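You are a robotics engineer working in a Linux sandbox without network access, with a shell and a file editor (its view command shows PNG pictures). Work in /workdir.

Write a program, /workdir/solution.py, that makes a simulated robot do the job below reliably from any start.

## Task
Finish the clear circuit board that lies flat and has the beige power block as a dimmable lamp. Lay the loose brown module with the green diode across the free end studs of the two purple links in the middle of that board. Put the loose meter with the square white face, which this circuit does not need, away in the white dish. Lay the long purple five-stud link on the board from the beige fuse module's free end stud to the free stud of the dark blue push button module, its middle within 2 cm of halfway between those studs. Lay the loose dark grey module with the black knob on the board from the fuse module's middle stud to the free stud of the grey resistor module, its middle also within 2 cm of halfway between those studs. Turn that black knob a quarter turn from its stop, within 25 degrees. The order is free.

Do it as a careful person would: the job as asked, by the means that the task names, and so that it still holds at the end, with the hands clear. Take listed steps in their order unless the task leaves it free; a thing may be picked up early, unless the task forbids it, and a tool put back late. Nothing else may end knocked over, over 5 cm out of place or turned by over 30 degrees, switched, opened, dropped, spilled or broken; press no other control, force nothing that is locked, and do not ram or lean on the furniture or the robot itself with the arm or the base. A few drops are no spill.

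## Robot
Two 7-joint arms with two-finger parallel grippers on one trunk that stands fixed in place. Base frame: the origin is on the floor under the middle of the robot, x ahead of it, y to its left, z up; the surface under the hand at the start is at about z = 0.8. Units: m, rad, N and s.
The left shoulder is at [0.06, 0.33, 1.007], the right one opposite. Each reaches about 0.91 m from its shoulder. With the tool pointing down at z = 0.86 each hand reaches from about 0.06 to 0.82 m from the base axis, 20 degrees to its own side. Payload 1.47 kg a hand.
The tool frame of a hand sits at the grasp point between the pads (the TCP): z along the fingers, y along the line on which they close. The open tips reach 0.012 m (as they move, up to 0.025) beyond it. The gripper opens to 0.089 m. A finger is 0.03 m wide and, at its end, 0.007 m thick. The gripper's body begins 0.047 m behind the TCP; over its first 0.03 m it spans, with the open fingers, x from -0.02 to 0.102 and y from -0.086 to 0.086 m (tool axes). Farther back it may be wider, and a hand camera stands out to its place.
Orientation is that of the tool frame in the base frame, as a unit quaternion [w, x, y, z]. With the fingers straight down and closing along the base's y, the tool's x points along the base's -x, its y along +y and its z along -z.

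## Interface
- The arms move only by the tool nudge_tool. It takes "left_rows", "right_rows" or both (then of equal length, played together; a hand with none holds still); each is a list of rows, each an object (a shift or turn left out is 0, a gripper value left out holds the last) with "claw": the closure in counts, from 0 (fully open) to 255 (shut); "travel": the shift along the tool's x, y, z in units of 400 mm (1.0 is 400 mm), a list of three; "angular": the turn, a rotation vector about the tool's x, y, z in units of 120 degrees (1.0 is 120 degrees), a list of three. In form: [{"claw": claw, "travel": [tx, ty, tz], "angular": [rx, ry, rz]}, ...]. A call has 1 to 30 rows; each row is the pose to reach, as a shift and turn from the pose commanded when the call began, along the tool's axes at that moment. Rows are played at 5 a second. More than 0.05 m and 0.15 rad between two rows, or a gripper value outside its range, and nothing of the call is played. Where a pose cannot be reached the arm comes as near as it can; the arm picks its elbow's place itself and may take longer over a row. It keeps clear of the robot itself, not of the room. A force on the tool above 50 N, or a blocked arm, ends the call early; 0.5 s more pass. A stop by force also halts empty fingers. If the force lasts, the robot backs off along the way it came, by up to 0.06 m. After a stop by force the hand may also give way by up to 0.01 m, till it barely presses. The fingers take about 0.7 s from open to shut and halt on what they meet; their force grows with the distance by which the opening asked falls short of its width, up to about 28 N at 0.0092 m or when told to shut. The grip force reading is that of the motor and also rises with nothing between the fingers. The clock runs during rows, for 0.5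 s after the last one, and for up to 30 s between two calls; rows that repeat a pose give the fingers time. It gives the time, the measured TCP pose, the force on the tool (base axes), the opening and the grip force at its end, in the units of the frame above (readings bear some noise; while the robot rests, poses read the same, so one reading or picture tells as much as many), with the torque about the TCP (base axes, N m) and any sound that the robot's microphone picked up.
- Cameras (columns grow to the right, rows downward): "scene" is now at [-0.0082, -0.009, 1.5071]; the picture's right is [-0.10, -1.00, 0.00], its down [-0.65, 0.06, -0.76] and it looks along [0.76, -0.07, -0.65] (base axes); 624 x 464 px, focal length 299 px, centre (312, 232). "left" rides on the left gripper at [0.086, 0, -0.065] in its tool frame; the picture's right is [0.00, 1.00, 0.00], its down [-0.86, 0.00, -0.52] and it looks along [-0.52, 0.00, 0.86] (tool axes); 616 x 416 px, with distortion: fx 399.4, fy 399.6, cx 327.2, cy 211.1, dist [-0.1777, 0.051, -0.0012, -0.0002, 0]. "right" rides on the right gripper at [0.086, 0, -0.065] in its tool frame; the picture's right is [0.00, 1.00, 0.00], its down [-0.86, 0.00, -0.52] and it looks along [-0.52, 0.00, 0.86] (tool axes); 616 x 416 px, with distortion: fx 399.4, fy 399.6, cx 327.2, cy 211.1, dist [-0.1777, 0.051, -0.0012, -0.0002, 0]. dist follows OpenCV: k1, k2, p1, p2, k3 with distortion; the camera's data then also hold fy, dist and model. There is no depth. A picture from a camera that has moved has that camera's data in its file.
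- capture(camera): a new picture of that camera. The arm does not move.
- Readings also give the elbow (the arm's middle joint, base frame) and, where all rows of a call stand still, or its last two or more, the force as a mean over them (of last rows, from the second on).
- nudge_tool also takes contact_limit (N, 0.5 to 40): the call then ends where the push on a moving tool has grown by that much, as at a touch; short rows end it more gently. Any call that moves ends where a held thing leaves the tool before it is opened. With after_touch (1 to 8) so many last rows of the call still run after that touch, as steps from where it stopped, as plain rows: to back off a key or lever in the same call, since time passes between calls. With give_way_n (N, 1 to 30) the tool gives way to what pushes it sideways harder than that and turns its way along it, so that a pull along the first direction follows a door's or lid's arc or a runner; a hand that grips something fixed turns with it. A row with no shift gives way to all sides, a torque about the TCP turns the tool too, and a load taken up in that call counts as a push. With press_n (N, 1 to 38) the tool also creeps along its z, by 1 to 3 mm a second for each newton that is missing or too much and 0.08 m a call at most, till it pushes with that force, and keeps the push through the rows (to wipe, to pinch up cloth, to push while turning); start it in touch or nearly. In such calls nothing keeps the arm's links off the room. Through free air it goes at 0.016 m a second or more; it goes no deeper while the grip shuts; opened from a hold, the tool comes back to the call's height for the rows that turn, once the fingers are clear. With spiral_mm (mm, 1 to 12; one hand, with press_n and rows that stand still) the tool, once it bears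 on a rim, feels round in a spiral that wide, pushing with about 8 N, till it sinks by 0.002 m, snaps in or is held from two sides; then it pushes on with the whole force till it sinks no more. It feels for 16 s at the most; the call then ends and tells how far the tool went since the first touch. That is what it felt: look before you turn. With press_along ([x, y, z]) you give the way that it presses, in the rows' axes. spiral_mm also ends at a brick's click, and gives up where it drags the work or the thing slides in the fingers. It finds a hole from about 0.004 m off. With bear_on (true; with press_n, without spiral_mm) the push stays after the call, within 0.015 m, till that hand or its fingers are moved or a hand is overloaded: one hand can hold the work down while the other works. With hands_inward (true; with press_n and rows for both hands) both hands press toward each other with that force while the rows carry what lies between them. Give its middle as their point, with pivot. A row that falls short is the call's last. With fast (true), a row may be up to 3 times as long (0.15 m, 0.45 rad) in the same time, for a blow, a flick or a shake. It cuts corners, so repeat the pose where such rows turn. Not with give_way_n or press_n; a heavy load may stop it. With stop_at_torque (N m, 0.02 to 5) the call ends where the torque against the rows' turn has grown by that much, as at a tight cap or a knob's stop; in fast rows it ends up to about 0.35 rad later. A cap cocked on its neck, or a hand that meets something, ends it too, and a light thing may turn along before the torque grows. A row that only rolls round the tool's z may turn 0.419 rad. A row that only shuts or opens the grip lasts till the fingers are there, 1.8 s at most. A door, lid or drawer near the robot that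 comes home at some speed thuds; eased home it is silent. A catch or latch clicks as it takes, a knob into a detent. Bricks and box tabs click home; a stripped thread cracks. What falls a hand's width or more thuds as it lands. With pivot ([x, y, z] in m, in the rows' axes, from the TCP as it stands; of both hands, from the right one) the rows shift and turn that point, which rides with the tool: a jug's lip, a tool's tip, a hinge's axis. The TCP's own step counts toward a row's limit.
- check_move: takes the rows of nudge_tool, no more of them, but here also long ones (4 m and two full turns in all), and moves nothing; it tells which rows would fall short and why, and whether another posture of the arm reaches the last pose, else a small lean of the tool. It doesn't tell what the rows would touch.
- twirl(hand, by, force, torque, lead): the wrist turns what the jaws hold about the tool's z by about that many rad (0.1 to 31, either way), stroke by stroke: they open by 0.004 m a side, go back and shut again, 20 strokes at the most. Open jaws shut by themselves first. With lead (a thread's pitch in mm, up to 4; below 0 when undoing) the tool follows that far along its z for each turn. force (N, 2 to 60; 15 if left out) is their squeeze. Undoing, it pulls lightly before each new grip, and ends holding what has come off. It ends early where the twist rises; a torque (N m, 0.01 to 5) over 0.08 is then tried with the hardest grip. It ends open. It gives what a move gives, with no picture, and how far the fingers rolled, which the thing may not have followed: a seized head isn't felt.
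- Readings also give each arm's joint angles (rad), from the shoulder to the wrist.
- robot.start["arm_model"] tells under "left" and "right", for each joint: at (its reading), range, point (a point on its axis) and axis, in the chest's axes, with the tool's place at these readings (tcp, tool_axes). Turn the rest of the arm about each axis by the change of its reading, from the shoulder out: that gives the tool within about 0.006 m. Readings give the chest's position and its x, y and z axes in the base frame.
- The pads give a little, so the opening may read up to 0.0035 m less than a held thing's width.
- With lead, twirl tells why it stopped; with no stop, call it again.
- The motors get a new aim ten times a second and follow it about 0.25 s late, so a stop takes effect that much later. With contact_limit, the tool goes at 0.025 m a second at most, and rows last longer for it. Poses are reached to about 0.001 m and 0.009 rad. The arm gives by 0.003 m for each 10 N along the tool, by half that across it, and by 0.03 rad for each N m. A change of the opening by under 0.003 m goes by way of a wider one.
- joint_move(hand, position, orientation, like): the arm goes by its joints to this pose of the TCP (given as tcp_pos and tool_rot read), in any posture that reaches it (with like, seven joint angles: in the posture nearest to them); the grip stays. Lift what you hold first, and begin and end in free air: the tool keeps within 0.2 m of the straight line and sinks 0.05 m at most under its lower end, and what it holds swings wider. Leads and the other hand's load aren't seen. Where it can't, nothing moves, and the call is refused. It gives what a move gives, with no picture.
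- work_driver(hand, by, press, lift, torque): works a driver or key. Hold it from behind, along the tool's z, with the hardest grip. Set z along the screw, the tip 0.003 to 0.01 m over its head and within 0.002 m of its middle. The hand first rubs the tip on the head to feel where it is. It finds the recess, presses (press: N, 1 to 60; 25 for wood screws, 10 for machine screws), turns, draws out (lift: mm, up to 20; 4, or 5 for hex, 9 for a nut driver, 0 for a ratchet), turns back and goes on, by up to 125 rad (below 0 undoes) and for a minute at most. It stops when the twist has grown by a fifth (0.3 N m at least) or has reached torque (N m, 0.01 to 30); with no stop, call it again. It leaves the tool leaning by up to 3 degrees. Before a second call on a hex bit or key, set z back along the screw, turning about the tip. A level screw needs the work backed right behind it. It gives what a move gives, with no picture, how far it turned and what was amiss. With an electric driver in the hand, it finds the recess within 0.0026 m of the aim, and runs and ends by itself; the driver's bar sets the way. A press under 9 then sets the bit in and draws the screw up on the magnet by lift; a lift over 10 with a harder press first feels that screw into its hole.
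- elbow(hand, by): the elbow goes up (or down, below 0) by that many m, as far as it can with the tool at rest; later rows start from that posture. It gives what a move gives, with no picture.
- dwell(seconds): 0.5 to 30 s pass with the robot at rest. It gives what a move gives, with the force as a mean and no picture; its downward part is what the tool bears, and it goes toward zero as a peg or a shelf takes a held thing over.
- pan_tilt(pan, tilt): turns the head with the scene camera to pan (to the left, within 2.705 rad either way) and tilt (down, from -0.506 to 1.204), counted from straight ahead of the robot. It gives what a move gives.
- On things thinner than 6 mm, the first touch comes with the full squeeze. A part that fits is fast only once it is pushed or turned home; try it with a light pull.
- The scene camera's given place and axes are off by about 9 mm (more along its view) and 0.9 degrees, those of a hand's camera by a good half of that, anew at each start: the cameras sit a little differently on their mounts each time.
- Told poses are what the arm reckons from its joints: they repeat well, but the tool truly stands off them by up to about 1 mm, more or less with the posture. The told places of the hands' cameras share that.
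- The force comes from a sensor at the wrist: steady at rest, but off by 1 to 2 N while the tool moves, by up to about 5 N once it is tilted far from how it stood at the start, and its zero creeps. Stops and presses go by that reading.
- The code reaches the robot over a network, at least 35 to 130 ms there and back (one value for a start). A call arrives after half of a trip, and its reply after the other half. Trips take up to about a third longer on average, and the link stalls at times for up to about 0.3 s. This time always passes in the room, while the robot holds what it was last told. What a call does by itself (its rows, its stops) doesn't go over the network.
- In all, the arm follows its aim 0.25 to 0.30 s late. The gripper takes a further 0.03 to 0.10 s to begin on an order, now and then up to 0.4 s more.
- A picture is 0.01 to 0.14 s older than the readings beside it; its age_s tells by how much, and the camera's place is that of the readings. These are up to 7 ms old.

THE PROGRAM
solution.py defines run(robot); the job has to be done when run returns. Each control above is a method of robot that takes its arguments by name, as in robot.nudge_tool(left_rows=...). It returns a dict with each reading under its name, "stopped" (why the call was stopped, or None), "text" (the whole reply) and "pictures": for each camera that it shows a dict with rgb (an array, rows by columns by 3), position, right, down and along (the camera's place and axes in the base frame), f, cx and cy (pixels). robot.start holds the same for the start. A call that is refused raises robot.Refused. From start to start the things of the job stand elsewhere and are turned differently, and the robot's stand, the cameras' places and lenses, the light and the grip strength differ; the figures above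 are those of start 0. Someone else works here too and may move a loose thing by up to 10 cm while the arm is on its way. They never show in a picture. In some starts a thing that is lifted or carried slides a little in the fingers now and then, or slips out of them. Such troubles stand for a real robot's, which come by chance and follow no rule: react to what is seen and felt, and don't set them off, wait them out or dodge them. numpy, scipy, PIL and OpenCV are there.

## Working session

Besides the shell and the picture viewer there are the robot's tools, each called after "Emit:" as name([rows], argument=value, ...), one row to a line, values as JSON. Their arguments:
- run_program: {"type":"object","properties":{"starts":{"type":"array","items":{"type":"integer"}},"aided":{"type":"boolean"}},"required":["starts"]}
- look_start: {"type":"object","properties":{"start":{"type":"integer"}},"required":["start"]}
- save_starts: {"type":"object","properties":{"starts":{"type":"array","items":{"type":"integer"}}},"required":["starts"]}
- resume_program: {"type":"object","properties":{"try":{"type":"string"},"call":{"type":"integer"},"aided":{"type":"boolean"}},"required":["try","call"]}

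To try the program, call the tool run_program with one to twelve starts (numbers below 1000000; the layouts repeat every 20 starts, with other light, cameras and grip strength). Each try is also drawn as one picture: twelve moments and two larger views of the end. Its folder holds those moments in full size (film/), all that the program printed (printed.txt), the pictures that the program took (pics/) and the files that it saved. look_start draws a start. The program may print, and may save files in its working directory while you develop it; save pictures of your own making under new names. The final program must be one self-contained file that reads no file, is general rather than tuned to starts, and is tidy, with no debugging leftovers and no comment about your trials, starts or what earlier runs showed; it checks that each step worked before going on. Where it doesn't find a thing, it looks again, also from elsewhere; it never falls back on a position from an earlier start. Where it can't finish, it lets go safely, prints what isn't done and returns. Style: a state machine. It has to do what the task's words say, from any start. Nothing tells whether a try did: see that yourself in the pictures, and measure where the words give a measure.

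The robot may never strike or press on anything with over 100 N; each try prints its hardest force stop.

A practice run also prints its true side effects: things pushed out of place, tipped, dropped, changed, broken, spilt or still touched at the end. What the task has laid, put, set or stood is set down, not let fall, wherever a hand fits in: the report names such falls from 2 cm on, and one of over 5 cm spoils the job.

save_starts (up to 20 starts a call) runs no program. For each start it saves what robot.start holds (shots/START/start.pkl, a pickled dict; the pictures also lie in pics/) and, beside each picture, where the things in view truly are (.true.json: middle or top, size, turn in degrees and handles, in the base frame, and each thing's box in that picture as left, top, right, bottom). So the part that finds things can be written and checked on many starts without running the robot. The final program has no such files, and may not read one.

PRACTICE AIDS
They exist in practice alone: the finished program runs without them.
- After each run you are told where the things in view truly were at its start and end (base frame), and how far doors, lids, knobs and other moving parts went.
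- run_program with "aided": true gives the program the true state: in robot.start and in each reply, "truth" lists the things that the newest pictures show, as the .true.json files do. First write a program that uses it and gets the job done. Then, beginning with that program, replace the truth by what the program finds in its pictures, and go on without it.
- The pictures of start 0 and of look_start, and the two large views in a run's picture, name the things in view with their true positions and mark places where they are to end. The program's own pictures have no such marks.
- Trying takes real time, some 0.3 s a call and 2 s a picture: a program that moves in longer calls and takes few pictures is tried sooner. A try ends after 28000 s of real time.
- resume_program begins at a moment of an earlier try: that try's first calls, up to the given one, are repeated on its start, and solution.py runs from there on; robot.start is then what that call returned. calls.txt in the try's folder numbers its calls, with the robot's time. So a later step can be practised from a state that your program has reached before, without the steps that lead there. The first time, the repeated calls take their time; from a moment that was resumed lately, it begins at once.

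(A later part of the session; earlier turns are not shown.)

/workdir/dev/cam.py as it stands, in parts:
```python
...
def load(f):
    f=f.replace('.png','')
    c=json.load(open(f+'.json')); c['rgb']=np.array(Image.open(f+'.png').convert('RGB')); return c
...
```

```bash
cd /workdir && cat src/3_vision.py && cat dev/lib.py dev/cam.py
```

```text
# ---------------------------------------------------------------- vision

def colour_features(rgb):
    """Log brightness and two hue ratios."""
    r, g, b = np.moveaxis(np.log(rgb + 25.0), -1, 0)
    return np.float32([(r + g + b) / 3, 2.5 * (r - g), 2.5 * (b - g)])


class Picture:
    """A white-balanced picture with its camera's pose and a mask of what is not hidden."""

    def __init__(self, shot, correction=np.eye(4), tool=None, opening=None):
        rgb = np.float32(shot["rgb"])
        lit = rgb[(rgb.min(axis=2) > 50) & (rgb.max(axis=2) < 245)]
        self.rgb = rgb / np.median(lit / lit[:, 1:2], axis=0) if len(lit) else rgb
        self.focal = np.array([shot["f"], shot.get("fy", shot["f"])])
        self.centre = np.array([shot["cx"], shot["cy"]])
        self.distortion = shot.get("dist", np.zeros(5))
        told = frame(*shot["position"])
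        told[:3, :3] = Rotation.from_matrix(
            np.transpose([shot["right"], shot["down"], shot["along"]])).as_matrix()
        self.camera = told @ correction
        self.tool = tool
        self.clear = np.zeros(rgb.shape[:2], np.float32)
        self.clear[3:-3, 3:-3] = 1
        if tool is not None:
            for box in finger_boxes(opening):
                self.hide(apply(tool, box))

    def project(self, points, adjust=np.eye(4)):
        camera = self.camera @ adjust
        x, y, depth = np.moveaxis((points - camera[:3, 3]) @ camera[:3, :3], -1, 0)
        x, y = (np.clip(v / np.maximum(depth, 1e-3), -2, 2) for v in (x, y))
        k1, k2, p1, p2, k3 = self.distortion
        r2 = x * x + y * y
        gain = 1 + r2 * (k1 + r2 * (k2 + r2 * k3))
        return self.centre + self.focal * np.stack(
            [x * gain + 2 * p1 * x * y + p2 * (r2 + 2 * x * x),
             y * gain + 2 * p2 * x * y + p1 * (r2 + 2 * y * y)], axis=-1)

    def hide(self, points):
        hull = cv2.convexHull(np.int32(self.project(points)))
        cv2.fillConvexPoly(self.clear, hull, 0)
        cv2.polylines(self.clear, [hull], True, 0, 3)

    def sample(self, pixels):
        """Colours at a 2-D array of pixels, and which of them are in plain view."""
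        pixels = np.float32(pixels)
        return (cv2.remap(self.rgb, pixels, None, cv2.INTER_LINEAR, borderMode=cv2.BORDER_REPLICATE),
                cv2.remap(self.clear, pixels, None, cv2.INTER_NEAREST) > 0)

    def pixels_per_metre(self, point):
        return self.focal[0] / norm(point - self.camera[:3, 3])


def draw_template(model, yaw, slant, cell):
    """The model as a top view shows it, when seen with that slant (shift per height)."""
    fine = 3
    extent = np.abs(frame(yaw=yaw)[:2, :2]) @ model.half + 0.014
    size = 2 * np.int32(extent / cell) + 1
    canvas = np.full((*size[::-1] * fine, 3), (118, 118, 118), np.uint8)
    cover = np.zeros(canvas.shape[:2], np.uint8)
    for patch in model.patches:
        outline = patch.placed(frame(yaw=yaw)).outline
        for z in np.linspace(patch.z - patch.wall, patch.z, 1 + int(patch.wall / 0.003)):
            spots = (outline + (z - model.plane) * slant) * fine / cell + (size * fine - 1) / 2
            ring = [np.int32(np.round(spots * 8))]
            cv2.fillPoly(canvas, ring, patch.colour, shift=3)
            cv2.fillPoly(cover, ring, 1, shift=3)
            cv2.polylines(cover, ring, True, 1, int(0.01 * fine / cell), shift=3)
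    canvas, weight = (cv2.resize(np.float32(image), tuple(map(int, size)), interpolation=cv2.INTER_AREA)
                      for image in (canvas, cover))
    features = colour_features(cv2.GaussianBlur(canvas, (0, 0), 0.7))
    weight /= weight.sum()
    features[0] -= (features[0] * weight).sum()
    return features * weight / np.sqrt((features ** 2 * weight).sum()), weight


def search(picture, model, middle, radius, count=4):
    """The best matches (score, pose) of a model lying level within a square about a point."""
    cell = max(0.0015, radius / 220, model.half[0] / 45)
    plane = TABLE_Z + model.plane
    cells = int((radius + model.half[0]) / cell)
    fine = (np.arange(4 * cells) - 0.5) * cell / 2 - cells * cell
    xs, ys = np.meshgrid(middle[0] + fine, middle[1] + fine)
    rgb, seen = picture.sample(picture.project(np.stack([xs, ys, np.full_like(xs, plane)], -1)))
    if not seen.any():
        return []
    rgb[~seen] = np.median(rgb[seen][::7])
    view = colour_features(cv2.resize(rgb, None, fx=0.5, fy=0.5, interpolation=cv2.INTER_AREA))
    energy = (view ** 2).sum(axis=0)
    eye = picture.camera[:3, 3]
    slant = np.clip((middle[:2] - eye[:2]) / (eye[2] - plane), -1, 1)
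    step = (5 if model.half[0] > 0.06 else 10) * DEG
    yaws = np.arange(0, np.pi * (1 if model.symmetric else 2) - 1e-6, step)
    best, best_yaw = np.zeros_like(energy), np.zeros_like(energy)
    for yaw in yaws:
        template, weight = draw_template(model, yaw, slant, cell)
        match = sum(cv2.filter2D(v, -1, t) for v, t in zip(view, template))
        spread = cv2.filter2D(energy, -1, weight) - cv2.filter2D(view[0], -1, weight) ** 2
        score = match / np.sqrt(np.maximum(spread, 0) + 0.07 ** 2) * seen[::2, ::2]
        best_yaw[score > best] = yaw
        best = np.maximum(best, score)
    matches = []
    for _ in range(count):
        _, score, _, (column, row) = cv2.minMaxLoc(best)
        x, y = middle[:2] + (np.array([column, row]) - cells) * cell
        matches.append((score, frame(x, y, TABLE_Z, best_yaw[row, column])))
        cv2.circle(best, (column, row), int(0.015 / cell), 0, -1)
    return [match for match in matches if match[0] > 0.3]


def find_edges(picture, model, pose, reach, adjust=np.eye(4)):
    """For each visible edge point of the model, the matching colour step within reach of it.

    Gives the model points, the pixels found, the edge normals there and the steps' strength.
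    """
    eye = apply(inv(pose), picture.camera[None, :3, 3])
    points = model.points.copy()
    points[:, 2] -= model.walls * (((eye - points) * model.outward).sum(axis=1) > 0)
    pixels = picture.project(apply(pose, points), adjust)
    ahead = points + 1e-4 * np.cross((0, 0, 1), model.outward)
    along = picture.project(apply(pose, ahead), adjust) - pixels
    along /= norm(along, axis=1, keepdims=True) + 1e-12
    normals = np.c_[-along[:, 1], along[:, 0]]
    span = max(2.0, reach * picture.pixels_per_metre(pose[:3, 3]))
    offsets = np.arange(-int(2 * span) - 2, int(2 * span) + 3) / 2
    line = pixels[:, None] + offsets[:, None] * normals[:, None]
    rgb, seen = picture.sample(line)
    rgb = (rgb + sum(picture.sample(line + side * along[:, None])[0] for side in (-1, 1))) / 3
    profile = np.einsum("nkc,nc->nk", rgb, model.cues)
    steps = (profile[:, :-4] - profile[:, 4:]) / (rgb.mean(axis=2)[:, 2:-2] + 15) * seen[:, 2:-2]
    before, here, after = steps[:, :-2], steps[:, 1:-1], steps[:, 2:]
    offsets = offsets[3:-3]
    merit = np.sqrt(np.maximum(here, 0)) * (here >= before) * (here >= after)
    pick = np.arange(len(points)), np.argmax(merit * (1 - 0.5 * (offsets / span) ** 2), axis=1)
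    bend = np.minimum(before[pick] - 2 * here[pick] + after[pick], -1e-6)
    shift = offsets[pick[1]] + np.clip((before[pick] - after[pick]) / bend / 4, -0.25, 0.25)
    strength = np.clip((merit[pick] ** 2 - 0.06) / 0.12, 0, 1)
    visible = seen[:, seen.shape[1] // 2]
    return [v[visible] for v in (points, pixels + shift[:, None] * normals, normals, strength)]


@dataclass
class Sighting:
    pose: np.ndarray
    support: float        # share of the visible edges that were found where the pose puts them
    visible: float        # share of the edges in view
    adjust: np.ndarray    # correction of the camera's pose


# How far a fit may stray from its guess: x, y, z, yaw, pitch, roll in the thing's own axes.
LYING = (0.01, 0.01, 0, 0.2, 0, 0)
ANYHOW = (0.01, 0.01, 0.01, 0.2, 0.2, 0.1)
FIXED = (0, 0, 0, 0, 0, 0)
MOUNT_PLAY = (0.005, 0.005, 0.005, 0.01, 0.01, 0.01)


def fit(pictures, model, guess, slack, mount_slack=FIXED, reaches=(0.004, 0.0025, 0.0012, 0.0006)):
    """Pull a model's edges onto those in the pictures, refining the camera's mount if it has slack."""
    scale = np.r_[slack, mount_slack]
    free = np.eye(12)[scale > 0] * scale
    state = np.zeros(len(free))

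    def unpack(values):
        values = values @ free
        return guess @ frame(*values[:6]), frame(*values[6:])

    def misses(values):
        pose, adjust = unpack(values)
        return np.concatenate([((p.project(apply(pose, points), adjust) - found) * normals).sum(axis=1)
                               for p, (points, found, normals, _) in zip(pictures, edges)])

    for reach in reaches:
        pose, adjust = unpack(state)
        edges = [find_edges(p, model, pose, reach, adjust) for p in pictures]
        strength = np.concatenate([e[3] for e in edges])
        if len(strength) < 10:
            return Sighting(guess, 0.0, 0.0, np.eye(4))
        tolerance = max(0.6, 0.35 * reach * pictures[0].pixels_per_metre(pose[:3, 3]))
        for _ in range(4):
            miss = misses(state)
            slopes = np.array([misses(state + 1e-3 * axis) - miss for axis in np.eye(len(free))]) / 1e-3
            weighted = slopes * strength / (1 + (miss / tolerance) ** 2) ** 2 / (2 * tolerance) ** 2
            state = state - np.linalg.solve(weighted @ slopes.T + np.eye(len(free)), weighted @ miss + state)
    pose, adjust = unpack(state)
    support = np.mean(strength * (np.abs(misses(state)) < 1.2))
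    return Sighting(pose, support, len(strength) / len(model.points) / len(pictures), adjust)


def slid_along_view(picture, pose, height):
    """The pose that shows at the same spot of the picture, but lies that much higher."""
    ray = picture.camera[:3, 3] - raised(pose, PLATE)[:3, 3]
    return frame(*ray * height / ray[2]) @ pose


import glob,sys,json,pickle,time
import numpy as np, cv2
from PIL import Image
from cam import load,truth
src=''.join(open(f).read() for f in sorted(glob.glob('/workdir/src/[0-9]_*.py')))
open('/workdir/dev/_all.py','w').write(src)
from _all import *
import _all as S
np.set_printoptions(suppress=True,linewidth=200)
NAMES={'board':'flat circuit board','dish':'weighing dish','dimmer':'speed control module','diode':'green diode module','link':'five-stud link','meter':'meter module'}
def tpose(T,n):
    t=T.get(NAMES[n])
    return None if t is None else frame(*t['centre'][:2],t['foot_top_z'][0],(t['yaw']+(90 if n=='board' else 0))*DEG)
def err(n,a,b):
    return np.round(np.r_[(a[:3,3]-b[:3,3])*1000,wrap(yaw_of(a)-yaw_of(b),np.pi if MODELS[n].symmetric else 2*np.pi)/DEG],1)
def overlay(pic,items,sc=2,adjust=np.eye(4)):
    im=cv2.resize(np.uint8(np.clip(pic.rgb*(.6+.4*pic.clear[...,None])+np.array([0,0,40])*(1-pic.clear[...,None]),0,255)),None,fx=sc,fy=sc,interpolation=cv2.INTER_CUBIC)
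    for n,pose in items:
        pts,found,nr,st=find_edges(pic,MODELS[n],pose,.0006,adjust); px=pic.project(apply(pose,pts),adjust)
        for p,f,s in zip(px,found,st):
            ok=s>.5 and norm(p-f)<1.2
            cv2.circle(im,tuple(np.int32(np.round((p+.5)*sc-.5))),1 if sc>1 else 0,(0,255,0) if ok else (255,0,0),-1)
    return im
def grid(ims,cols,out='/workdir/dev/a.png'):
    h=max(i.shape[0] for i in ims);w=max(i.shape[1] for i in ims)
    W=np.zeros((-(-len(ims)//cols)*h,cols*w,3),np.uint8)
    for k,i in enumerate(ims): W[k//cols*h:k//cols*h+i.shape[0],k%cols*w:k%cols*w+i.shape[1]]=i
    Image.fromarray(W).save(out)
import numpy as np, json, cv2
from PIL import Image
def load(f):
    f=f.replace('.png','')
    c=json.load(open(f+'.json')); c['rgb']=np.array(Image.open(f+'.png').convert('RGB')); return c
def proj(c,P):
    R=np.array([c['right'],c['down'],c['along']]); X=(np.asarray(P)-c['position'])@R.T
    x,y=X[...,0]/X[...,2],X[...,1]/X[...,2]
    if 'dist' in c:
        k1,k2,p1,p2,k3=c['dist']; r=x*x+y*y; g=1+k1*r+k2*r*r
        x,y=x*g+2*p1*x*y+p2*(r+2*x*x),y*g+p1*(r+2*y*y)+2*p2*x*y
    return np.stack([c['f']*x+c['cx'],c.get('fy',c['f'])*y+c['cy']],-1)
def top(c,x0,x1,y0,y1,z,res):
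    xs=np.arange(x1,x0,-res); ys=np.arange(y1,y0,-res)
    Y,Xx=np.meshgrid(ys,xs); uv=proj(c,np.stack([Xx,Y,np.full_like(Y,z)],-1)).astype(np.float32)
    return cv2.remap(c['rgb'],uv[...,0],uv[...,1],cv2.INTER_CUBIC)
def truth(s):
    import glob
    T={}
    for f in glob.glob(f'/workdir/shots/{s}/pics/*.true.json'):
        for t in json.load(open(f))['things']:
            T[t['name']+('_top' if 'top' in t else '')]=t
    return T
```

```bash
cd /workdir && cat dev/base.py dev/t2.py dev/t3.py dev/tab.py dev/mont.py; cat solution.py | head -150
```

```text
import numpy as np, pickle
from scipy.spatial.transform import Rotation as Rot
DOWN=np.diag([-1.,1.,-1.])
def ori(yaw=0.,pitch=0.):
    "yaw about base z (deg); pitch>0 leans the fingers away from the camera side"
    return Rot.from_euler('z',yaw,degrees=True).as_matrix()@DOWN@Rot.from_euler('y',-pitch,degrees=True).as_matrix()
class B:
    def __init__(s,robot):
        s.r=robot; s.s=robot.start; s.n=0
    def pose(s,h):
        q=s.s[h+'_tool_rot']
        return np.array(s.s[h+'_tcp_pos']),Rot.from_quat([q[1],q[2],q[3],q[0]]).as_matrix()
    def upd(s,r):
        s.s={**s.s,**r}; return r
    def go(s,h,p,R=None,claw=None,step=.04,hold=0,**kw):
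        p0,R0=s.pose(h)
        if R is None:R=R0
        d=R0.T@(np.array(p)-p0); w=Rot.from_matrix(R0.T@R).as_rotvec()
        n=int(max(1,np.ceil(np.linalg.norm(d)/step),np.ceil(np.linalg.norm(w)/.13)))
        rows=[]
        for i in list(range(1,n+1))+[n]*hold:
            row=dict(travel=(d*i/n/.4).tolist(),angular=(w*i/n/np.radians(120)).tolist())
            if claw is not None: row['claw']=int(claw)
            rows.append(row)
        r=s.upd(s.r.nudge_tool(**{h+'_rows':rows},**kw))
        p1,R1=s.pose(h)
        print(f"t={r['t']} go {h} {np.round(p,4)} err {np.round((p1-p)*1000,1)} rot {np.degrees(Rot.from_matrix(R1.T@R).magnitude()):.1f} w {r[h+'_width']} gf {r[h+'_gripper_force']} F {r[h+'_contact_force']} T {r[h+'_wrist_torque']} q {r[h+'_joint angles']} el {r[h+'_elbow']} stop {r['stopped']} pics {list(r.get('pictures',{}))}")
        return r
    def cap(s,c):
        r=s.upd(s.r.capture(camera=c)); return r
    def truth(s,name,top=False):
        for t in s.s['truth']:
            if t['name']==name and ('top' in t)==top: return t
def claw_of(w): return int(np.clip(round(255*(1-w/.0889)),0,255))
class Kin:
    def __init__(s,start,h):
        m=start['arm_model'][h]; c=np.array(start['chest position'])
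        s.q0=np.array(m['at']); s.pt=np.array(m['point'])+c; s.ax=np.array(m['axis']); s.ax/=np.linalg.norm(s.ax,axis=1)[:,None]
        s.tcp=np.array(m['tcp'])+c; s.R0=Rot.from_matrix(np.array(m['tool_axes']).T).as_matrix(); s.rng=np.array(m['range'])
    def fk(s,q):
        R=np.eye(3);t=np.zeros(3);P=[];A=[]
        Rs=Rot.from_rotvec(s.ax*(q-s.q0)[:,None]).as_matrix()
        for i in range(7):
            P.append(R@s.pt[i]+t);A.append(R@s.ax[i])
            t=t+R@(s.pt[i]-Rs[i]@s.pt[i]);R=R@Rs[i]
        return R@s.tcp+t,R@s.R0,np.array(P),np.array(A)
    def ik(s,p,R,q,free=(0,1,2,3,4,5,6)):
        q=np.array(q,float);free=list(free)
        for it in range(100):
            p1,R1,P,A=s.fk(q)
            e=np.r_[p-p1,.3*Rot.from_matrix(R@R1.T).as_rotvec()]
            if np.linalg.norm(e)<1e-4:break
            J=np.r_[np.cross(A,p1-P).T,.3*A.T][:,free]
            dq=J.T@np.linalg.solve(J@J.T+1e-4*np.eye(6),e)
            q[free]+=dq*min(1,.3/np.abs(dq).max())
        q[6]=(q[6]+np.pi)%(2*np.pi)-np.pi
        return q,np.linalg.norm(e)
class X(B):
    def __init__(s,robot):
        B.__init__(s,robot); s.K={h:Kin(robot.start,h) for h in ('left','right')}
    def jm(s,h,p,R):
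        q,e=s.K[h].ik(np.array(p),R,[.3,0,0,1.7,0,1.5,0],free=(0,1,3,4,5,6))
        x=Rot.from_matrix(R).as_quat()
        r=s.upd(s.r.joint_move(hand=h,position=[float(v) for v in p],orientation=[x[3],*x[:3]],like=q.tolist()))
        print('jm',np.round(q,3),round(e,5),r['t'],r[h+'_joint angles'],r[h+'_tcp_pos'],r['stopped'])
    def show(s,h,*ns):
        s.cap(h)
        for n in ns:
            t=s.truth(n) or {}
            print('      ',n,*[t.get(k,'') for k in('centre','yaw','tilt','foot_top_z','now')])
    def claw(s,h,c,n=1):
        r=s.upd(s.r.nudge_tool(**{h+'_rows':[dict(claw=c)]*n})); print('claw',c,r['t'],r[h+'_width'],r[h+'_gripper_force'],r[h+'_contact_force'],r['stopped'])
    def extra(s,r): print([l for l in r['text'].split('\n') if not l.startswith(('left_','right_','chest','head pan'))])
    def over(s,h,name,yaw0,w=.04):
        s.cap('scene'); t=s.truth(name); c=np.array(t['centre'])
        yaw=(t['yaw']-yaw0+90)%180-90+yaw0
        s.jm(h,[c[0],c[1],.92],ori(yaw))
        for k in range(3):
            s.show(h,name); t=s.truth(name); c1=np.array(t['centre'])
            if k and np.linalg.norm(c1-c)<.002: break
            c=c1; yaw=(t['yaw']-yaw0+90)%180-90+yaw0
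            s.go(h,[c[0],c[1],.865],ori(yaw),claw=claw_of(w),hold=2)
        return c,yaw
from cam import *
from base import *
import re
def balls(K,q,side):
    p,R,P,A=K.fk(np.array(q))
    S,U,E,W,F=P[1],P[2],P[3],P[4],P[6]
    n=np.cross(E-S,W-E); n/=-np.linalg.norm(n)*side      # outward when elbow up (right arm)
    a=A[4]*np.sign(A[4]@(W-E)); G=W-a*(a@(W-E))
    m=A[5]*np.sign(A[3]@n)
    out=[(S+(U-S)*.55,.055),(S+(U-S)*.75,.055),(E,.055),(E+.04*n,.055),(E+.085*n,.055),
      ((E+G)/2+.07*n+.045*a,.055),(G+.10*a+.03*n,.055),(G+.16*a,.048),(G+.22*a,.048),(G+.28*a-.025*m,.045),(W-.03*m,.045),(W+.04*m,.045),
      ((W+F)/2-.045*R[:,2]+.04*m,.045),(F-.1*R[:,2],.045),(F-.05*R[:,2],.045),(F,.042),(F+.05*R[:,2],.05),(p+R@[.086,0,-.075],.025)]
    return out
ims=[]
for s,f,q in [(0,'runs/002_start0/pics/039_scene',[-0.389, 1.459, 1.77, 1.126, -1.531, 1.834, -2.412]),(4,'shots/4/pics/000_scene',None),(3,'shots/3/pics/000_scene',None),(1,'shots/1/pics/000_scene',None),(17,'runs/005_start17/pics/110_scene',[0.108, 0.756, 0.248, 1.257, -0.187, 1.152, 0.368]),(5,'runs/003_start5/pics/030_scene','log')]:
    st=pickle.load(open(f'/workdir/shots/{s}/start.pkl','rb')); c=load('/workdir/'+f); im=c['rgb'].copy()
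    if q=='log':
        l=[l for l in open('/workdir/runs/003_start5/printed.txt') if l.startswith('t=23.6')][0]; q=eval(re.search(r' q (\[.*?\])',l).group(1))
    for h in ['right']+(['left'] if q is None else []):
        K=Kin(st,h)
        for P,r in balls(K,q or st[h+'_joint angles'],1 if h=='right' else -1):
            d=P-c['position']; 
            if d@c['along']<.1: continue
            u=np.cross(d,[0,0,1]);u/=np.linalg.norm(u);v=np.cross(d,u);v/=np.linalg.norm(v)
            t=np.linspace(0,6.283,30)[:,None]
            cv2.polylines(im,[proj(c,P+r*(np.cos(t)*u+np.sin(t)*v)).round().astype(np.int32)],True,(255,0,0),1)
    ims.append(im)
Image.fromarray(np.vstack([np.hstack(ims[:3]),np.hstack(ims[3:])])).save('/workdir/dev/a.png')
# elbow drift
for run,s in [('005_start17',17),('003_start5',5),('006_start17',17)]:
    st=pickle.load(open(f'/workdir/shots/{s}/start.pkl','rb')); last={h:st[h+'_joint angles'] for h in('left','right')}
    for l in open(f'/workdir/runs/{run}/printed.txt'):
        if l.startswith('jm'): last={}
        m=re.match(r't=\S+ go (\w+).* q (\[.*?\])',l)
        if not m: continue
        h=m.group(1); q1=np.array(eval(m.group(2))); K=Kin(st,h)
        if h in last and np.abs(q1-last[h]).max()>.4:
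            q=np.array(last[h]); p0,R0,_,_=K.fk(q); p1,R1,P1,_=K.fk(q1); w=Rot.from_matrix(R0.T@R1).as_rotvec()
            for t in np.linspace(0,1,20): q,e=K.ik(p0+(p1-p0)*t,R0@Rot.from_rotvec(w*t).as_matrix(),q)
            print(h,np.round(last[h],2),np.round(q1,2),np.round(q-q1,2),np.round((K.fk(q)[2][3]-P1[3])*1000))
        last[h]=q1
from lib import *
for s in range(20):
    st=pickle.load(open(f'/workdir/shots/{s}/start.pkl','rb')); T=truth(s); p=Picture(st['pictures']['scene']); t0=time.time()
    o=f'{s:2d}'
    for n in MODELS:
        m=search(p,MODELS[n],np.array([.6,0]),.55,3); tp=tpose(T,n)
        o+=f' | {n} '+' '.join(f"{sc:.2f}{'*' if tp is not None and norm(P[:2,3]-tp[:2,3])<.06 and abs(err(n,P,tp)[3]+20)%180<40 else ''}" for sc,P in m)
    print(o,f'{time.time()-t0:.1f}s')
import json,glob,pickle,sys, numpy as np
for s in range(20):
    T={}
    for f in glob.glob(f'shots/{s}/pics/*.true.json'):
        for t in json.load(open(f))['things']:
            T[t['name']+('_top' if 'top' in t else '')]=t
    d=pickle.load(open(f'shots/{s}/start.pkl','rb'))
    b=np.array(T['flat circuit board']['centre'][:2])
    o=f"{s:2d} board {b} {T['flat circuit board']['yaw']} "
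    for k in ['green diode module','five-stud link','meter module','speed control module','weighing dish']:
        t=T.get(k)
        o+= f"| {k[:5]} {np.round(np.array(t['centre'][:2])-b,3)} {t['yaw']:.0f} " if t else '| none'
    print(o, np.round(d['left_tcp_pos'],2), np.round(d['right_tcp_pos'],2))
    print('     ',d['left_joint angles'],d['right_joint angles'], d['left_tool_rot'], d['right_tool_rot'], [ (p['f'],p['cx'],p['cy'],p['rgb'].shape) for p in d['pictures'].values()], d['pictures']['left']['dist'])
import sys
from PIL import Image, ImageDraw
# usage: mont.py out cols scale files...
out,cols,sc=sys.argv[1],int(sys.argv[2]),float(sys.argv[3]); fs=sys.argv[4:]
ims=[Image.open(f).convert('RGB') for f in fs]
ims=[i.resize((int(i.width*sc),int(i.height*sc)),Image.BICUBIC) for i in ims]
w=max(i.width for i in ims);h=max(i.height for i in ims)
W=Image.new('RGB',(cols*w,-(-len(ims)//cols)*h))
for k,i in enumerate(ims):
    ImageDraw.Draw(i).text((3,3),'/'.join(fs[k].split('/')[-3:]).replace('/pics',''),fill=(255,255,0))
    W.paste(i,((k%cols)*w,(k//cols)*h))
W.save(out)
import numpy as np, pickle
from scipy.spatial.transform import Rotation as Rot
DOWN=np.diag([-1.,1.,-1.])
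def ori(yaw=0.,pitch=0.):
    "yaw about base z (deg); pitch>0 leans the fingers away from the camera side"
    return Rot.from_euler('z',yaw,degrees=True).as_matrix()@DOWN@Rot.from_euler('y',-pitch,degrees=True).as_matrix()
class B:
    def __init__(s,robot):
        s.r=robot; s.s=robot.start; s.n=0
    def pose(s,h):
        q=s.s[h+'_tool_rot']
        return np.array(s.s[h+'_tcp_pos']),Rot.from_quat([q[1],q[2],q[3],q[0]]).as_matrix()
    def upd(s,r):
        s.s={**s.s,**r}; return r
    def go(s,h,p,R=None,claw=None,step=.04,hold=0,**kw):
        p0,R0=s.pose(h)
        if R is None:R=R0
        d=R0.T@(np.array(p)-p0); w=Rot.from_matrix(R0.T@R).as_rotvec()
        n=int(max(1,np.ceil(np.linalg.norm(d)/step),np.ceil(np.linalg.norm(w)/.13)))
        rows=[]
        for i in list(range(1,n+1))+[n]*hold:
            row=dict(travel=(d*i/n/.4).tolist(),angular=(w*i/n/np.radians(120)).tolist())
            if claw is not None: row['claw']=int(claw)
            rows.append(row)
        r=s.upd(s.r.nudge_tool(**{h+'_rows':rows},**kw))
        p1,R1=s.pose(h)
        print(f"t={r['t']} go {h} {np.round(p,4)} err {np.round((p1-p)*1000,1)} rot {np.degrees(Rot.from_matrix(R1.T@R).magnitude()):.1f} w {r[h+'_width']} gf {r[h+'_gripper_force']} F {r[h+'_contact_force']} T {r[h+'_wrist_torque']} q {r[h+'_joint angles']} el {r[h+'_elbow']} stop {r['stopped']} pics {list(r.get('pictures',{}))}")
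        return r
    def cap(s,c):
        r=s.upd(s.r.capture(camera=c)); return r
    def truth(s,name,top=False):
        for t in s.s['truth']:
            if t['name']==name and ('top' in t)==top: return t
def claw_of(w): return int(np.clip(round(255*(1-w/.0889)),0,255))
class Kin:
    def __init__(s,start,h):
        m=start['arm_model'][h]; c=np.array(start['chest position'])
        s.q0=np.array(m['at']); s.pt=np.array(m['point'])+c; s.ax=np.array(m['axis']); s.ax/=np.linalg.norm(s.ax,axis=1)[:,None]
        s.tcp=np.array(m['tcp'])+c; s.R0=Rot.from_matrix(np.array(m['tool_axes']).T).as_matrix(); s.rng=np.array(m['range'])
    def fk(s,q):
        R=np.eye(3);t=np.zeros(3);P=[];A=[]
        Rs=Rot.from_rotvec(s.ax*(q-s.q0)[:,None]).as_matrix()
        for i in range(7):
            P.append(R@s.pt[i]+t);A.append(R@s.ax[i])
            t=t+R@(s.pt[i]-Rs[i]@s.pt[i]);R=R@Rs[i]
        return R@s.tcp+t,R@s.R0,np.array(P),np.array(A)
    def ik(s,p,R,q,free=(0,1,2,3,4,5,6)):
        q=np.array(q,float);free=list(free)
        for it in range(100):
            p1,R1,P,A=s.fk(q)
            e=np.r_[p-p1,.3*Rot.from_matrix(R@R1.T).as_rotvec()]
            if np.linalg.norm(e)<1e-4:break
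            J=np.r_[np.cross(A,p1-P).T,.3*A.T][:,free]
            dq=J.T@np.linalg.solve(J@J.T+1e-4*np.eye(6),e)
            q[free]+=dq*min(1,.3/np.abs(dq).max())
        q[6]=(q[6]+np.pi)%(2*np.pi)-np.pi
        return q,np.linalg.norm(e)
class X(B):
    def __init__(s,robot):
        B.__init__(s,robot); s.K={h:Kin(robot.start,h) for h in ('left','right')}
    def jm(s,h,p,R):
        q,e=s.K[h].ik(np.array(p),R,[.3,0,0,1.7,0,1.5,0],free=(0,1,3,4,5,6))
        x=Rot.from_matrix(R).as_quat()
        r=s.upd(s.r.joint_move(hand=h,position=[float(v) for v in p],orientation=[x[3],*x[:3]],like=q.tolist()))
        print('jm',np.round(q,3),round(e,5),r['t'],r[h+'_joint angles'],r[h+'_tcp_pos'],r['stopped'])
    def show(s,h,*ns):
        s.cap(h)
        for n in ns:
            t=s.truth(n) or {}
            print('      ',n,*[t.get(k,'') for k in('centre','yaw','tilt','foot_top_z','now')])
    def claw(s,h,c,n=1):
        r=s.upd(s.r.nudge_tool(**{h+'_rows':[dict(claw=c)]*n})); print('claw',c,r['t'],r[h+'_width'],r[h+'_gripper_force'],r[h+'_contact_force'],r['stopped'])
    def extra(s,r): print([l for l in r['text'].split('\n') if not l.startswith(('left_','right_','chest','head pan'))])
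    def over(s,h,name,yaw0,w=.04):
        s.cap('scene'); t=s.truth(name); c=np.array(t['centre'])
        yaw=(t['yaw']-yaw0+90)%180-90+yaw0
        s.jm(h,[c[0],c[1],.92],ori(yaw))
        for k in range(3):
            s.show(h,name); t=s.truth(name); c1=np.array(t['centre'])
            if k and np.linalg.norm(c1-c)<.002: break
            c=c1; yaw=(t['yaw']-yaw0+90)%180-90+yaw0
            s.go(h,[c[0],c[1],.865],ori(yaw),claw=claw_of(w),hold=2)
        return c,yaw
def run(robot):
    b=X(robot); h='right'; N='speed control module'; Kn='speed knob'
    bc=np.array(b.truth('flat circuit board')['centre']); dish=b.truth('weighing dish')
    b.go('left',[.40,.35,1.10])
    c,yaw=b.over(h,N,180)
    for pn,sg in [(3,1),(5,-1),(8,1)]:
        b.go(h,[c[0],c[1],.841],ori(yaw+45*sg),claw=claw_of(.03),hold=1); b.show(h,N,Kn)
        b.claw(h,255); b.show(h,N,Kn)
        rows=[{}]*6+[dict(angular=[0,0,sg*90/120*i/15]) for i in range(1,16)]; rows+=[rows[-1]]
        r=b.upd(robot.nudge_tool(right_rows=rows,press_n=pn)); b.extra(r); print(r['right_tcp_pos'],r['right_contact_force'],r['right_wrist_torque']); b.show(h,N,Kn)
        b.claw(h,claw_of(.03)); b.show(h,N,Kn)
        b.go(h,[c[0],c[1],.88],ori(yaw)); b.show(h,N,Kn)
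    b.go(h,[c[0]-.03,c[1],.87],ori(yaw,-31),claw=0); b.show(h,N,Kn)
    b.go(h,[c[0]-.06,c[1],.86],ori(yaw,-31),claw=0); b.show(h,N,Kn)
    b.go(h,[c[0],c[1],.86],ori(yaw-90),claw=0); b.show(h,N,Kn)
    b.go(h,[c[0],c[1],.96],ori(yaw),claw=0); b.show(h,N,Kn)
    N='meter module'
    c,yaw=b.over(h,N,91,.06)
    b.go(h,[c[0]-.08,c[1],.865],ori(180,-31),hold=1); b.show(h,N)
    R=ori(180,-30); off=-R@np.array([-.015,0,.024])
    b.go(h,np.array([c[0]+.002,c[1],.84])+off,R,hold=1); b.show(h,N)
    b.go(h,np.array([c[0]+.002,c[1],.8085])+off,R,step=.01,hold=1,claw=claw_of(.043)); b.show(h,N)
    b.claw(h,255); b.show(h,N)
    b.go(h,np.array([c[0]+.002,c[1],.84])+off,R,hold=1); b.show(h,N)
    t=dish; c=t['centre']; yaw=(t['yaw']+90-180+90)%180-90+180
    R=ori(yaw,-30); off=-R@np.array([-.015,0,.024])
    b.go(h,np.array([c[0],c[1],.84])+off,R,step=.02,hold=1); b.show(h,N,'weighing dish')
    b.go(h,np.array([c[0],c[1],.805])+off,R,step=.002,contact_limit=2); b.show(h,N,'weighing dish')
    b.claw(h,claw_of(.045)); b.show(h,N)
    b.go(h,[c[0],c[1],.92],R); b.show(h,N,'weighing dish')
    b.go(h,[c[0],c[1],.92],ori(180)); b.show(h,N,'weighing dish')
    for w in (0,.021,.045,.089):
      for pt in (0,-15,-30):
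        b.go(h,[.42,-.0,.87],ori(180,pt),claw=claw_of(w),hold=3); b.cap(h)
        b.go(h,[.42,.02,.835],ori(180,pt))
        b.go(h,[.42,.02,.808],ori(180,pt),step=.001,contact_limit=2)
    b.go(h,[.42,0,.95],ori(180)); b.cap('scene')
```

View /workdir/start0/pics/000_scene.png

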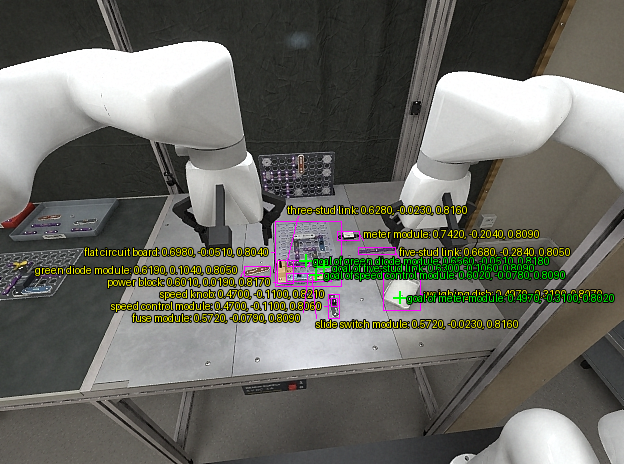

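```bash
cd /workdir && python3 dev/tab.py | grep -v '^      ' ; ls runs/006_start17 runs/006_start17/pics | head -60; tail -40 runs/006_start17/printed.txt | cut -c1-220
```

```text
 0 board [ 0.698 -0.051] -90.0 | green [-0.079  0.155] 102 | five- [-0.03  -0.233] -90 | meter [ 0.044 -0.153] -90 | speed [-0.228 -0.059] 0 | weigh [-0.201 -0.259] 141  [0.38 0.09 1.15] [ 0.39 -0.25  1.11]
 1 board [ 0.598 -0.051] -90.0 | green [-0.088  0.176] -107 | five- [-0.003 -0.191] -90 | meter [ 0.044 -0.153] -90 | speed [-0.228 -0.059] 0 | none [0.39 0.04 1.1 ] [ 0.37 -0.27  1.14]
 2 board [ 0.648 -0.051] -90.0 | green [-0.086  0.169] -115 | five- [-0.018 -0.175] -90 | meter [ 0.044 -0.153] -90 | speed [-0.228 -0.059] 0 | weigh [-0.347 -0.083] -115  [0.4  0.54 1.08] [ 0.36 -0.29  1.15]
 3 board [ 0.698 -0.051] -90.0 | green [-0.085  0.215] 4 | five- [-0.026 -0.189] -90 | meter [ 0.044 -0.153] -90 | speed [-0.228 -0.059] 0 | weigh [-0.339 -0.115] -94  [0.37 0.12 1.17] [ 0.37 -0.28  1.08]
 4 board [ 0.798 -0.051] -90.0 | green [-0.098  0.201] 0 | five- [ 0.    -0.198] -90 | meter [ 0.044 -0.153] -90 | speed [-0.228 -0.059] 0 | weigh [-0.33  -0.393] 3  [0.4  0.54 1.07] [ 0.39 -0.24  1.09]
 5 board [ 0.648 -0.001] -90.0 | green [-0.085  0.17 ] 31 | five- [-0.034 -0.202] -90 | meter [ 0.044 -0.153] -90 | speed [-0.228 -0.059] 0 | weigh [-0.228 -0.359] 34  [0.37 0.13 1.14] [ 0.33 -0.2   1.17]
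 6 board [0.748 0.049] -90.0 | green [-0.081  0.177] 103 | five- [-0.028 -0.227] -90 | meter [ 0.044 -0.153] -90 | speed [-0.228 -0.059] 0 | weigh [-0.169 -0.413] 49  [0.38 0.11 1.17] [ 0.34 -0.19  1.13]
 7 board [ 0.798 -0.101] -90.0 | green [-0.1    0.167] 92 | five- [-0.018 -0.219] -90 | meter [ 0.044 -0.153] -90 | speed [-0.228 -0.059] 0 | weigh [-0.26  -0.195] 164  [0.41 0.52 1.05] [ 0.36 -0.29  1.12]
 8 board [ 0.648 -0.051] -90.0 | green [-0.084  0.218] 92 | five- [-0.018 -0.219] -90 | meter [ 0.044 -0.153] -90 | speed [-0.228 -0.059] 0 | weigh [-0.294 -0.213] -85  [0.46 0.07 1.15] [ 0.31 -0.24  1.18]
 9 board [ 0.698 -0.001] -90.0 | green [-0.098  0.201] 0 | five- [-0.037 -0.178] -90 | meter [ 0.044 -0.153] -90 | speed [-0.228 -0.059] 0 | weigh [-0.224 -0.274] 60  [0.36 0.14 1.1 ] [ 0.32 -0.22  1.16]
10 board [ 0.648 -0.051] -90.0 | green [-0.115  0.19 ] -147 | five- [-0.036 -0.232] -90 | meter [ 0.044 -0.153] -90 | speed [-0.228 -0.059] 0 | weigh [-0.345 -0.133] 13  [0.39 0.04 1.05] [ 0.36 -0.29  1.09]
11 board [ 0.748 -0.051] -90.0 | green [-0.085  0.182] 64 | five- [-0.006 -0.226] -90 | meter [ 0.044 -0.153] -90 | speed [-0.228 -0.059] 0 | weigh [-0.336 -0.257] 173  [0.4  0.54 1.09] [ 0.41 -0.22  1.1 ]
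12 board [ 0.698 -0.101] -90.0 | green [-0.107  0.185] -59 | five- [-0.023 -0.189] -90 | meter [ 0.044 -0.153] -90 | speed [-0.228 -0.059] 0 | weigh [-0.236 -0.308] 88  [0.46 0.   1.1 ] [ 0.38 -0.26  1.1 ]
13 board [ 0.598 -0.051] -90.0 | green [-0.078  0.193] 94 | five- [-0.036 -0.183] -90 | meter [ 0.044 -0.153] -90 | speed [-0.228 -0.059] 0 | none [0.39 0.05 1.05] [ 0.33 -0.21  1.18]
14 board [ 0.748 -0.001] -90.0 | green [-0.097  0.179] 122 | five- [-0.004 -0.21 ] -90 | meter [ 0.044 -0.153] -90 | speed [-0.228 -0.059] 0 | weigh [-0.236 -0.234] -14  [0.37 0.12 1.13] [ 0.34 -0.2   1.13]
15 board [0.749 0.049] -90.0 | green [-0.103  0.168] 95 | five- [-0.03  -0.227] -90 | meter [ 0.043 -0.153] -90 | speed [-0.229 -0.059] 0 | weigh [-0.228 -0.372] -25  [0.46 0.66 1.09] [ 0.35 -0.17  1.17]
16 board [ 0.648 -0.001] -90.0 | green [-0.081  0.185] 176 | five- [-0.018 -0.219] -90 | meter [ 0.044 -0.153] -90 | speed [-0.228 -0.059] 0 | weigh [-0.335 -0.067] -85  [0.38 0.57 1.09] [ 0.39 -0.25  1.12]
17 board [ 0.648 -0.001] -90.0 | green [-0.104  0.191] 114 | five- [-0.019 -0.184] -90 | meter [ 0.044 -0.153] -90 | speed [-0.228 -0.059] 0 | weigh [-0.169 -0.179] 178  [0.37 0.14 1.08] [ 0.42 -0.19  1.09]
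18 board [ 0.648 -0.051] -90.0 | green [-0.081  0.172] 16 | five- [-0.01 -0.22] -90 | meter [ 0.044 -0.153] -90 | speed [-0.228 -0.059] 0 | weigh [-0.216 -0.413] 80  [0.39 0.06 1.16] [ 0.36 -0.29  1.15]
19 board [ 0.648 -0.001] -90.0 | green [-0.098  0.201] 0 | five- [-0.025 -0.174] -90 | meter [ 0.044 -0.153] -90 | speed [-0.228 -0.059] 0 | weigh [-0.269 -0.223] 144  [0.37 0.13 1.11] [ 0.34 -0.19  1.15]
runs/006_start17:
calls.txt
film
film.png
pics
printed.txt
solution.py

runs/006_start17/pics:
000_left.json
000_left.png
000_right.json
000_right.png
000_scene.json
000_scene.png
002_scene.json
002_scene.png
004_right.json
004_right.png
007_right.json
007_right.png
009_right.json
009_right.png
011_right.json
011_right.png
014_right.json
014_right.png
016_right.json
016_right.png
018_right.json
018_right.png
021_right.json
021_right.png
023_right.json
023_right.png
026_right.json
026_right.png
028_right.json
028_right.png
030_right.json
030_right.png
033_right.json
033_right.png
035_right.json
035_right.png
038_right.json
038_right.png
040_right.json
040_right.png
042_right.json
042_right.png
045_right.json
045_right.png
047_right.json
047_right.png
049_right.json
049_right.png
052_right.json
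052_right.png
053_scene.json
       speed knob [0.422, -0.06, 0.821]    90.1
t=55.4 go right [ 0.42 -0.06  0.96] err [-0.7 -0.2  0. ] rot 0.6 w 0.0887 gf 0.1 F [0.1, -0.2, -0.4] T [0.03, 0.01, -0.01] q [0.442, -0.063, 0.201, 2.133, 0.01, 1.066, 0.628] el [0.0851, -0.306, 1.3032] stop None pics []
       speed control module [0.422, -0.06, 0.806] -1.0 0 [0.8, 0.812] 
       speed knob [0.422, -0.06, 0.821]    90.1
jm [0.272 0.706 0.    1.17  0.    1.265 1.842] 0.0 57.9 [0.284, 0.703, -0.021, 1.175, 0.012, 1.26, 1.841] [0.6921, -0.154, 0.9202] None
       meter module [0.692, -0.154, 0.809] -90.0 0 [0.8, 0.819] 
t=59.4 go right [ 0.692 -0.154  0.865] err [-0.5 -0.1 -0.2] rot 0.6 w 0.06 gf 0.1 F [0.2, 0.1, 0.1] T [-0.01, 0.04, -0.01] q [0.286, 0.747, -0.021, 1.26, 0.016, 1.14, 1.826] el [0.2879, -0.264, 1.186] stop None pics []
       meter module [0.673, -0.217, 0.809] -91.0 0 [0.8, 0.819] 
t=61.0 go right [ 0.673 -0.217  0.865] err [ 0.  -0.1 -0.3] rot 0.3 w 0.06 gf 0.0 F [0.3, 0.1, -0.4] T [-0.03, 0.05, -0.01] q [0.216, 0.613, -0.045, 1.487, 0.03, 1.038, 1.759] el [0.267, -0.2869, 1.2168] stop None pics [
       meter module [0.673, -0.217, 0.809] -91.0 0 [0.8, 0.819] 
t=65.3 go right [ 0.593 -0.217  0.865] err [-3.1 23.8 -3.6] rot 1.4 w 0.06 gf 0.2 F [0.2, 0.0, -0.1] T [-0.02, 0.02, -0.02] q [0.26, 0.202, -0.051, 2.314, -0.705, 0.148, 0.902] el [0.167, -0.3041, 1.2841] stop stopped in
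       meter module [0.673, -0.217, 0.809] -91.0 0 [0.8, 0.819] 
t=66.5 go right [ 0.676  -0.217   0.8683] err [-57.8  15.4  -4.1] rot 1.1 w 0.06 gf 0.0 F [-0.3, 0.2, 0.1] T [-0.04, -0.02, -0.03] q [0.197, 0.262, -0.005, 2.231, -0.609, 0.166, 0.787] el [0.1841, -0.3061, 1.277] stop st
       meter module [0.673, -0.217, 0.809] -91.0 0 [0.8, 0.819] 
t=68.5 go right [ 0.676  -0.217   0.8368] err [-52.6  26.2  24.3] rot 1.1 w 0.0428 gf 0.1 F [-0.2, 0.1, 0.1] T [-0.03, -0.02, -0.02] q [0.229, 0.288, -0.017, 2.199, -0.625, 0.178, 0.822] el [0.1902, -0.3011, 1.2731] stop
       meter module [0.673, -0.217, 0.809] -91.0 0 [0.8, 0.819] 
claw 255 69.9 0.0 17.6 [-0.1, 0.2, -0.1] None
       meter module [0.673, -0.217, 0.809] -91.0 0 [0.8, 0.819] 
t=71.8 go right [ 0.676  -0.217   0.8683] err [-33.6  27.1  -3.8] rot 0.8 w 0.0 gf 17.8 F [0.0, 0.1, 0.0] T [-0.03, 0.0, -0.03] q [0.211, 0.328, 0.002, 2.128, -0.59, 0.206, 0.777] el [0.2011, -0.2999, 1.267] stop stopped
       meter module [0.673, -0.217, 0.809] -91.0 0 [0.8, 0.819] 
t=72.9 go right [ 0.479  -0.179   0.8683] err [157.7  -8.4  -3.7] rot 85.7 w 0.0 gf 18.2 F [0.0, 0.2, -0.1] T [-0.03, -0.01, -0.02] q [0.171, 0.316, 0.044, 2.155, -0.562, 0.183, 0.698] el [0.198, -0.304, 1.269] stop stop
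       meter module [0.673, -0.217, 0.809] -91.0 0 [0.8, 0.819] 
       weighing dish [0.479, -0.18, 0.807] 178.0 0 [0.8, 0.814] 
Traceback (most recent call last):
  File "solution.py", line 111, in run
    b.go(h,np.array([c[0],c[1],.805])+off,R,step=.002,contact_limit=2); b.show(h,N,'weighing dish')
    ~~~~^^^^^^^^^^^^^^^^^^^^^^^^^^^^^^^^^^^^^^^^^^^^^^^^^^^^^^^^^^^^^^
  File "solution.py", line 25, in go
    r=s.upd(s.r.nudge_tool(**{h+'_rows':rows},**kw))
            ~~~~~~~~~~~~~~^^^^^^^^^^^^^^^^^^^^^^^^^
Refused: the rows must be a list of 1 to 30 entries
```

```bash
cd /workdir && ls runs/002_start0/pics | grep png | tr '\n' ' '; echo; ls runs/003_start5/pics | grep png | tr '\n' ' '; echo; ls runs/005_start17/pics | grep png | tr '\n' ' '; echo; cat runs/002_start0/pics/003_right.json; echo; cat runs/002_start0/calls.txt | cut -c1-160 | head -20; python3 -c "
import pickle
d=pickle.load(open('shots/0/start.pkl','rb'))
print(d.keys()); print(d['arm_model']); print({k:v for k,v in d['pictures']['left'].items() if k!='rgb'})"
```

```text
000_left.png 000_right.png 000_scene.png 003_right.png 006_right.png 008_right.png 010_right.png 013_right.png 015_right.png 017_right.png 020_right.png 022_right.png 024_left.png 027_left.png 029_left.png 031_left.png 033_left.png 035_left.png 039_scene.png 041_scene.png 043_scene.png 045_scene.png 
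000_left.png 000_right.png 000_scene.png 002_scene.png 004_right.png 007_right.png 009_right.png 011_right.png 013_right.png 016_right.png 018_right.png 020_right.png 023_right.png 025_right.png 027_right.png 029_right.png 030_scene.png 032_right.png 034_right.png 037_right.png 039_right.png 041_right.png 044_right.png 046_right.png 048_right.png 051_right.png 053_right.png 055_right.png 057_right.png 060_scene.png 062_left.png 064_left.png 066_left.png 069_left.png 071_left.png 074_left.png 076_left.png 078_left.png 081_left.png 083_left.png 085_left.png 087_left.png 
000_left.png 000_right.png 000_scene.png 002_scene.png 004_right.png 007_right.png 009_right.png 011_right.png 014_right.png 016_right.png 018_right.png 021_right.png 023_right.png 024_scene.png 026_right.png 028_right.png 032_right.png 037_right.png 039_right.png 043_right.png 045_right.png 049_right.png 051_right.png 055_right.png 057_right.png 060_right.png 063_right.png 066_right.png 069_right.png 072_right.png 074_right.png 078_right.png 080_right.png 084_right.png 086_right.png 090_right.png 092_right.png 095_right.png 096_scene.png 098_right.png 100_right.png 103_right.png 105_right.png 107_right.png 109_right.png 110_scene.png 
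{"position": [0.5476, -0.1107, 1.1174], "right": [-0.0, 1.0, -0.0025], "down": [0.9637, 0.0007, 0.2669], "along": [0.2669, -0.0024, -0.9637], "f": 399.4, "cx": 327.2, "cy": 211.1, "fy": 399.6, "dist": [-0.1777, 0.051, -0.0012, -0.0002, 0], "model": "radial", "age_s": 0.027}
1 2.0 s nudge_tool
2 4.7 s nudge_tool
3 4.8 s capture
4 6.1 s nudge_tool
5 6.2 s capture
6 7.8 s nudge_tool
7 7.8 s capture
8 11.0 s nudge_tool
9 11.0 s capture
10 12.6 s nudge_tool
11 12.6 s capture
12 15.0 s nudge_tool
13 15.0 s capture
14 16.9 s nudge_tool
15 16.9 s capture
16 17.9 s nudge_tool
17 17.9 s capture
18 19.6 s nudge_tool
19 19.6 s capture
20 22.5 s nudge_tool
dict_keys(['stopped', 'text', 't', 'left_tcp_pos', 'left_tool_rot', 'left_contact_force', 'left_wrist_torque', 'left_width', 'left_gripper_force', 'left_joint angles', 'left_elbow', 'right_tcp_pos', 'right_tool_rot', 'right_contact_force', 'right_wrist_torque', 'right_width', 'right_gripper_force', 'right_joint angles', 'right_elbow', 'chest position', 'chest axes', 'head pan, tilt', 'pictures', 'arm_model'])
{'left': {'at': [0.70948, -0.20787, -0.05114, 1.72142, -0.01065, 1.62804, -2.48291], 'range': [[-3.05433, 3.05433], [-2.02458, 2.05949], [-3.05433, 3.05433], [-0.05236, 3.15905], [-3.05433, 3.05433], [-1.65806, 3.10669], [-3.05433, 3.05433]], 'point': [[0.06, 0.33, 0.0], [0.06, 0.33, 0.0], [0.0141, 0.3694, 0.2867], [0.0548, 0.338, 0.2975], [0.3222, 0.132, 0.3944], [0.3222, 0.132, 0.3944], [0.3822, 0.0855, 0.2974]], 'axis': [[0.0, 0.0, -1.0], [0.6514, 0.7587, 0.0], [0.1566, -0.1345, -0.9785], [0.6126, 0.7903, -0.0106], [-0.7894, 0.6112, -0.057], [0.6122, 0.7907, 0.0], [0.0002, -0.0001, 1.0]], 'slides': [False, False, False, False, False, False, False], 'tcp': [0.3822, 0.0856, 0.1476], 'tool_axes': [[-1.0, 0.0001, 0.0002], [0.0001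, 1.0, 0.0001], [-0.0002, 0.0001, -1.0]]}, 'right': {'at': [1.33605, -0.69132, -0.71262, 2.02807, -0.43232, 1.66435, -2.43491], 'range': [[-3.05433, 3.05433], [-2.02458, 2.05949], [-3.05433, 3.05433], [-0.05236, 3.15905], [-3.05433, 3.05433], [-1.65806, 3.10669], [-3.05433, 3.05433]], 'point': [[0.06, -0.33, 0.0], [0.06, -0.33, 0.0], [0.0165, -0.5117, 0.2257], [0.0571, -0.4899, 0.251], [0.3327, -0.2976, 0.3529], [0.3327, -0.2976, 0.3529], [0.3905, -0.2484, 0.2558]], 'axis': [[0.0, 0.0, 1.0], [-0.9726, 0.2326, 0.0], [-0.1483, -0.6201, 0.7704], [-0.6187, 0.6659, 0.4169], [0.7577, 0.6459, 0.0928], [-0.6487, 0.761, -0.0002], [-0.0003, -0.0006, -1.0]], 'slides': [False, False, False, False, False, False, False], 'tcp': [0.3904, -0.2485, 0.106], 'tool_axes': [[-1.0, 0.0007, 0.0003], [0.0007, 1.0, -0.0006], [-0.0003, -0.0006, -1.0]]}}
{'position': array([0.2957, 0.0854, 1.2184]), 'right': array([-1.e-04,  1.e+00, -9.e-04]), 'down': array([8.566e-01, 6.000e-04, 5.159e-01]), 'along': array([ 5.159e-01, -6.000e-04, -8.566e-01]), 'f': 399.4, 'cx': 327.2, 'cy': 211.1, 'fy': 399.6, 'dist': array([-0.1777,  0.051 , -0.0012, -0.0002,  0.    ]), 'model': 'radial', 'age_s': 0.034}
```

```bash
cd /workdir && python3 dev/mont.py dev/a.png 2 1.3 runs/002_start0/pics/003_right.png runs/002_start0/pics/008_right.png runs/002_start0/pics/010_right.png runs/002_start0/pics/015_right.png
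```

```text
(no output)
```

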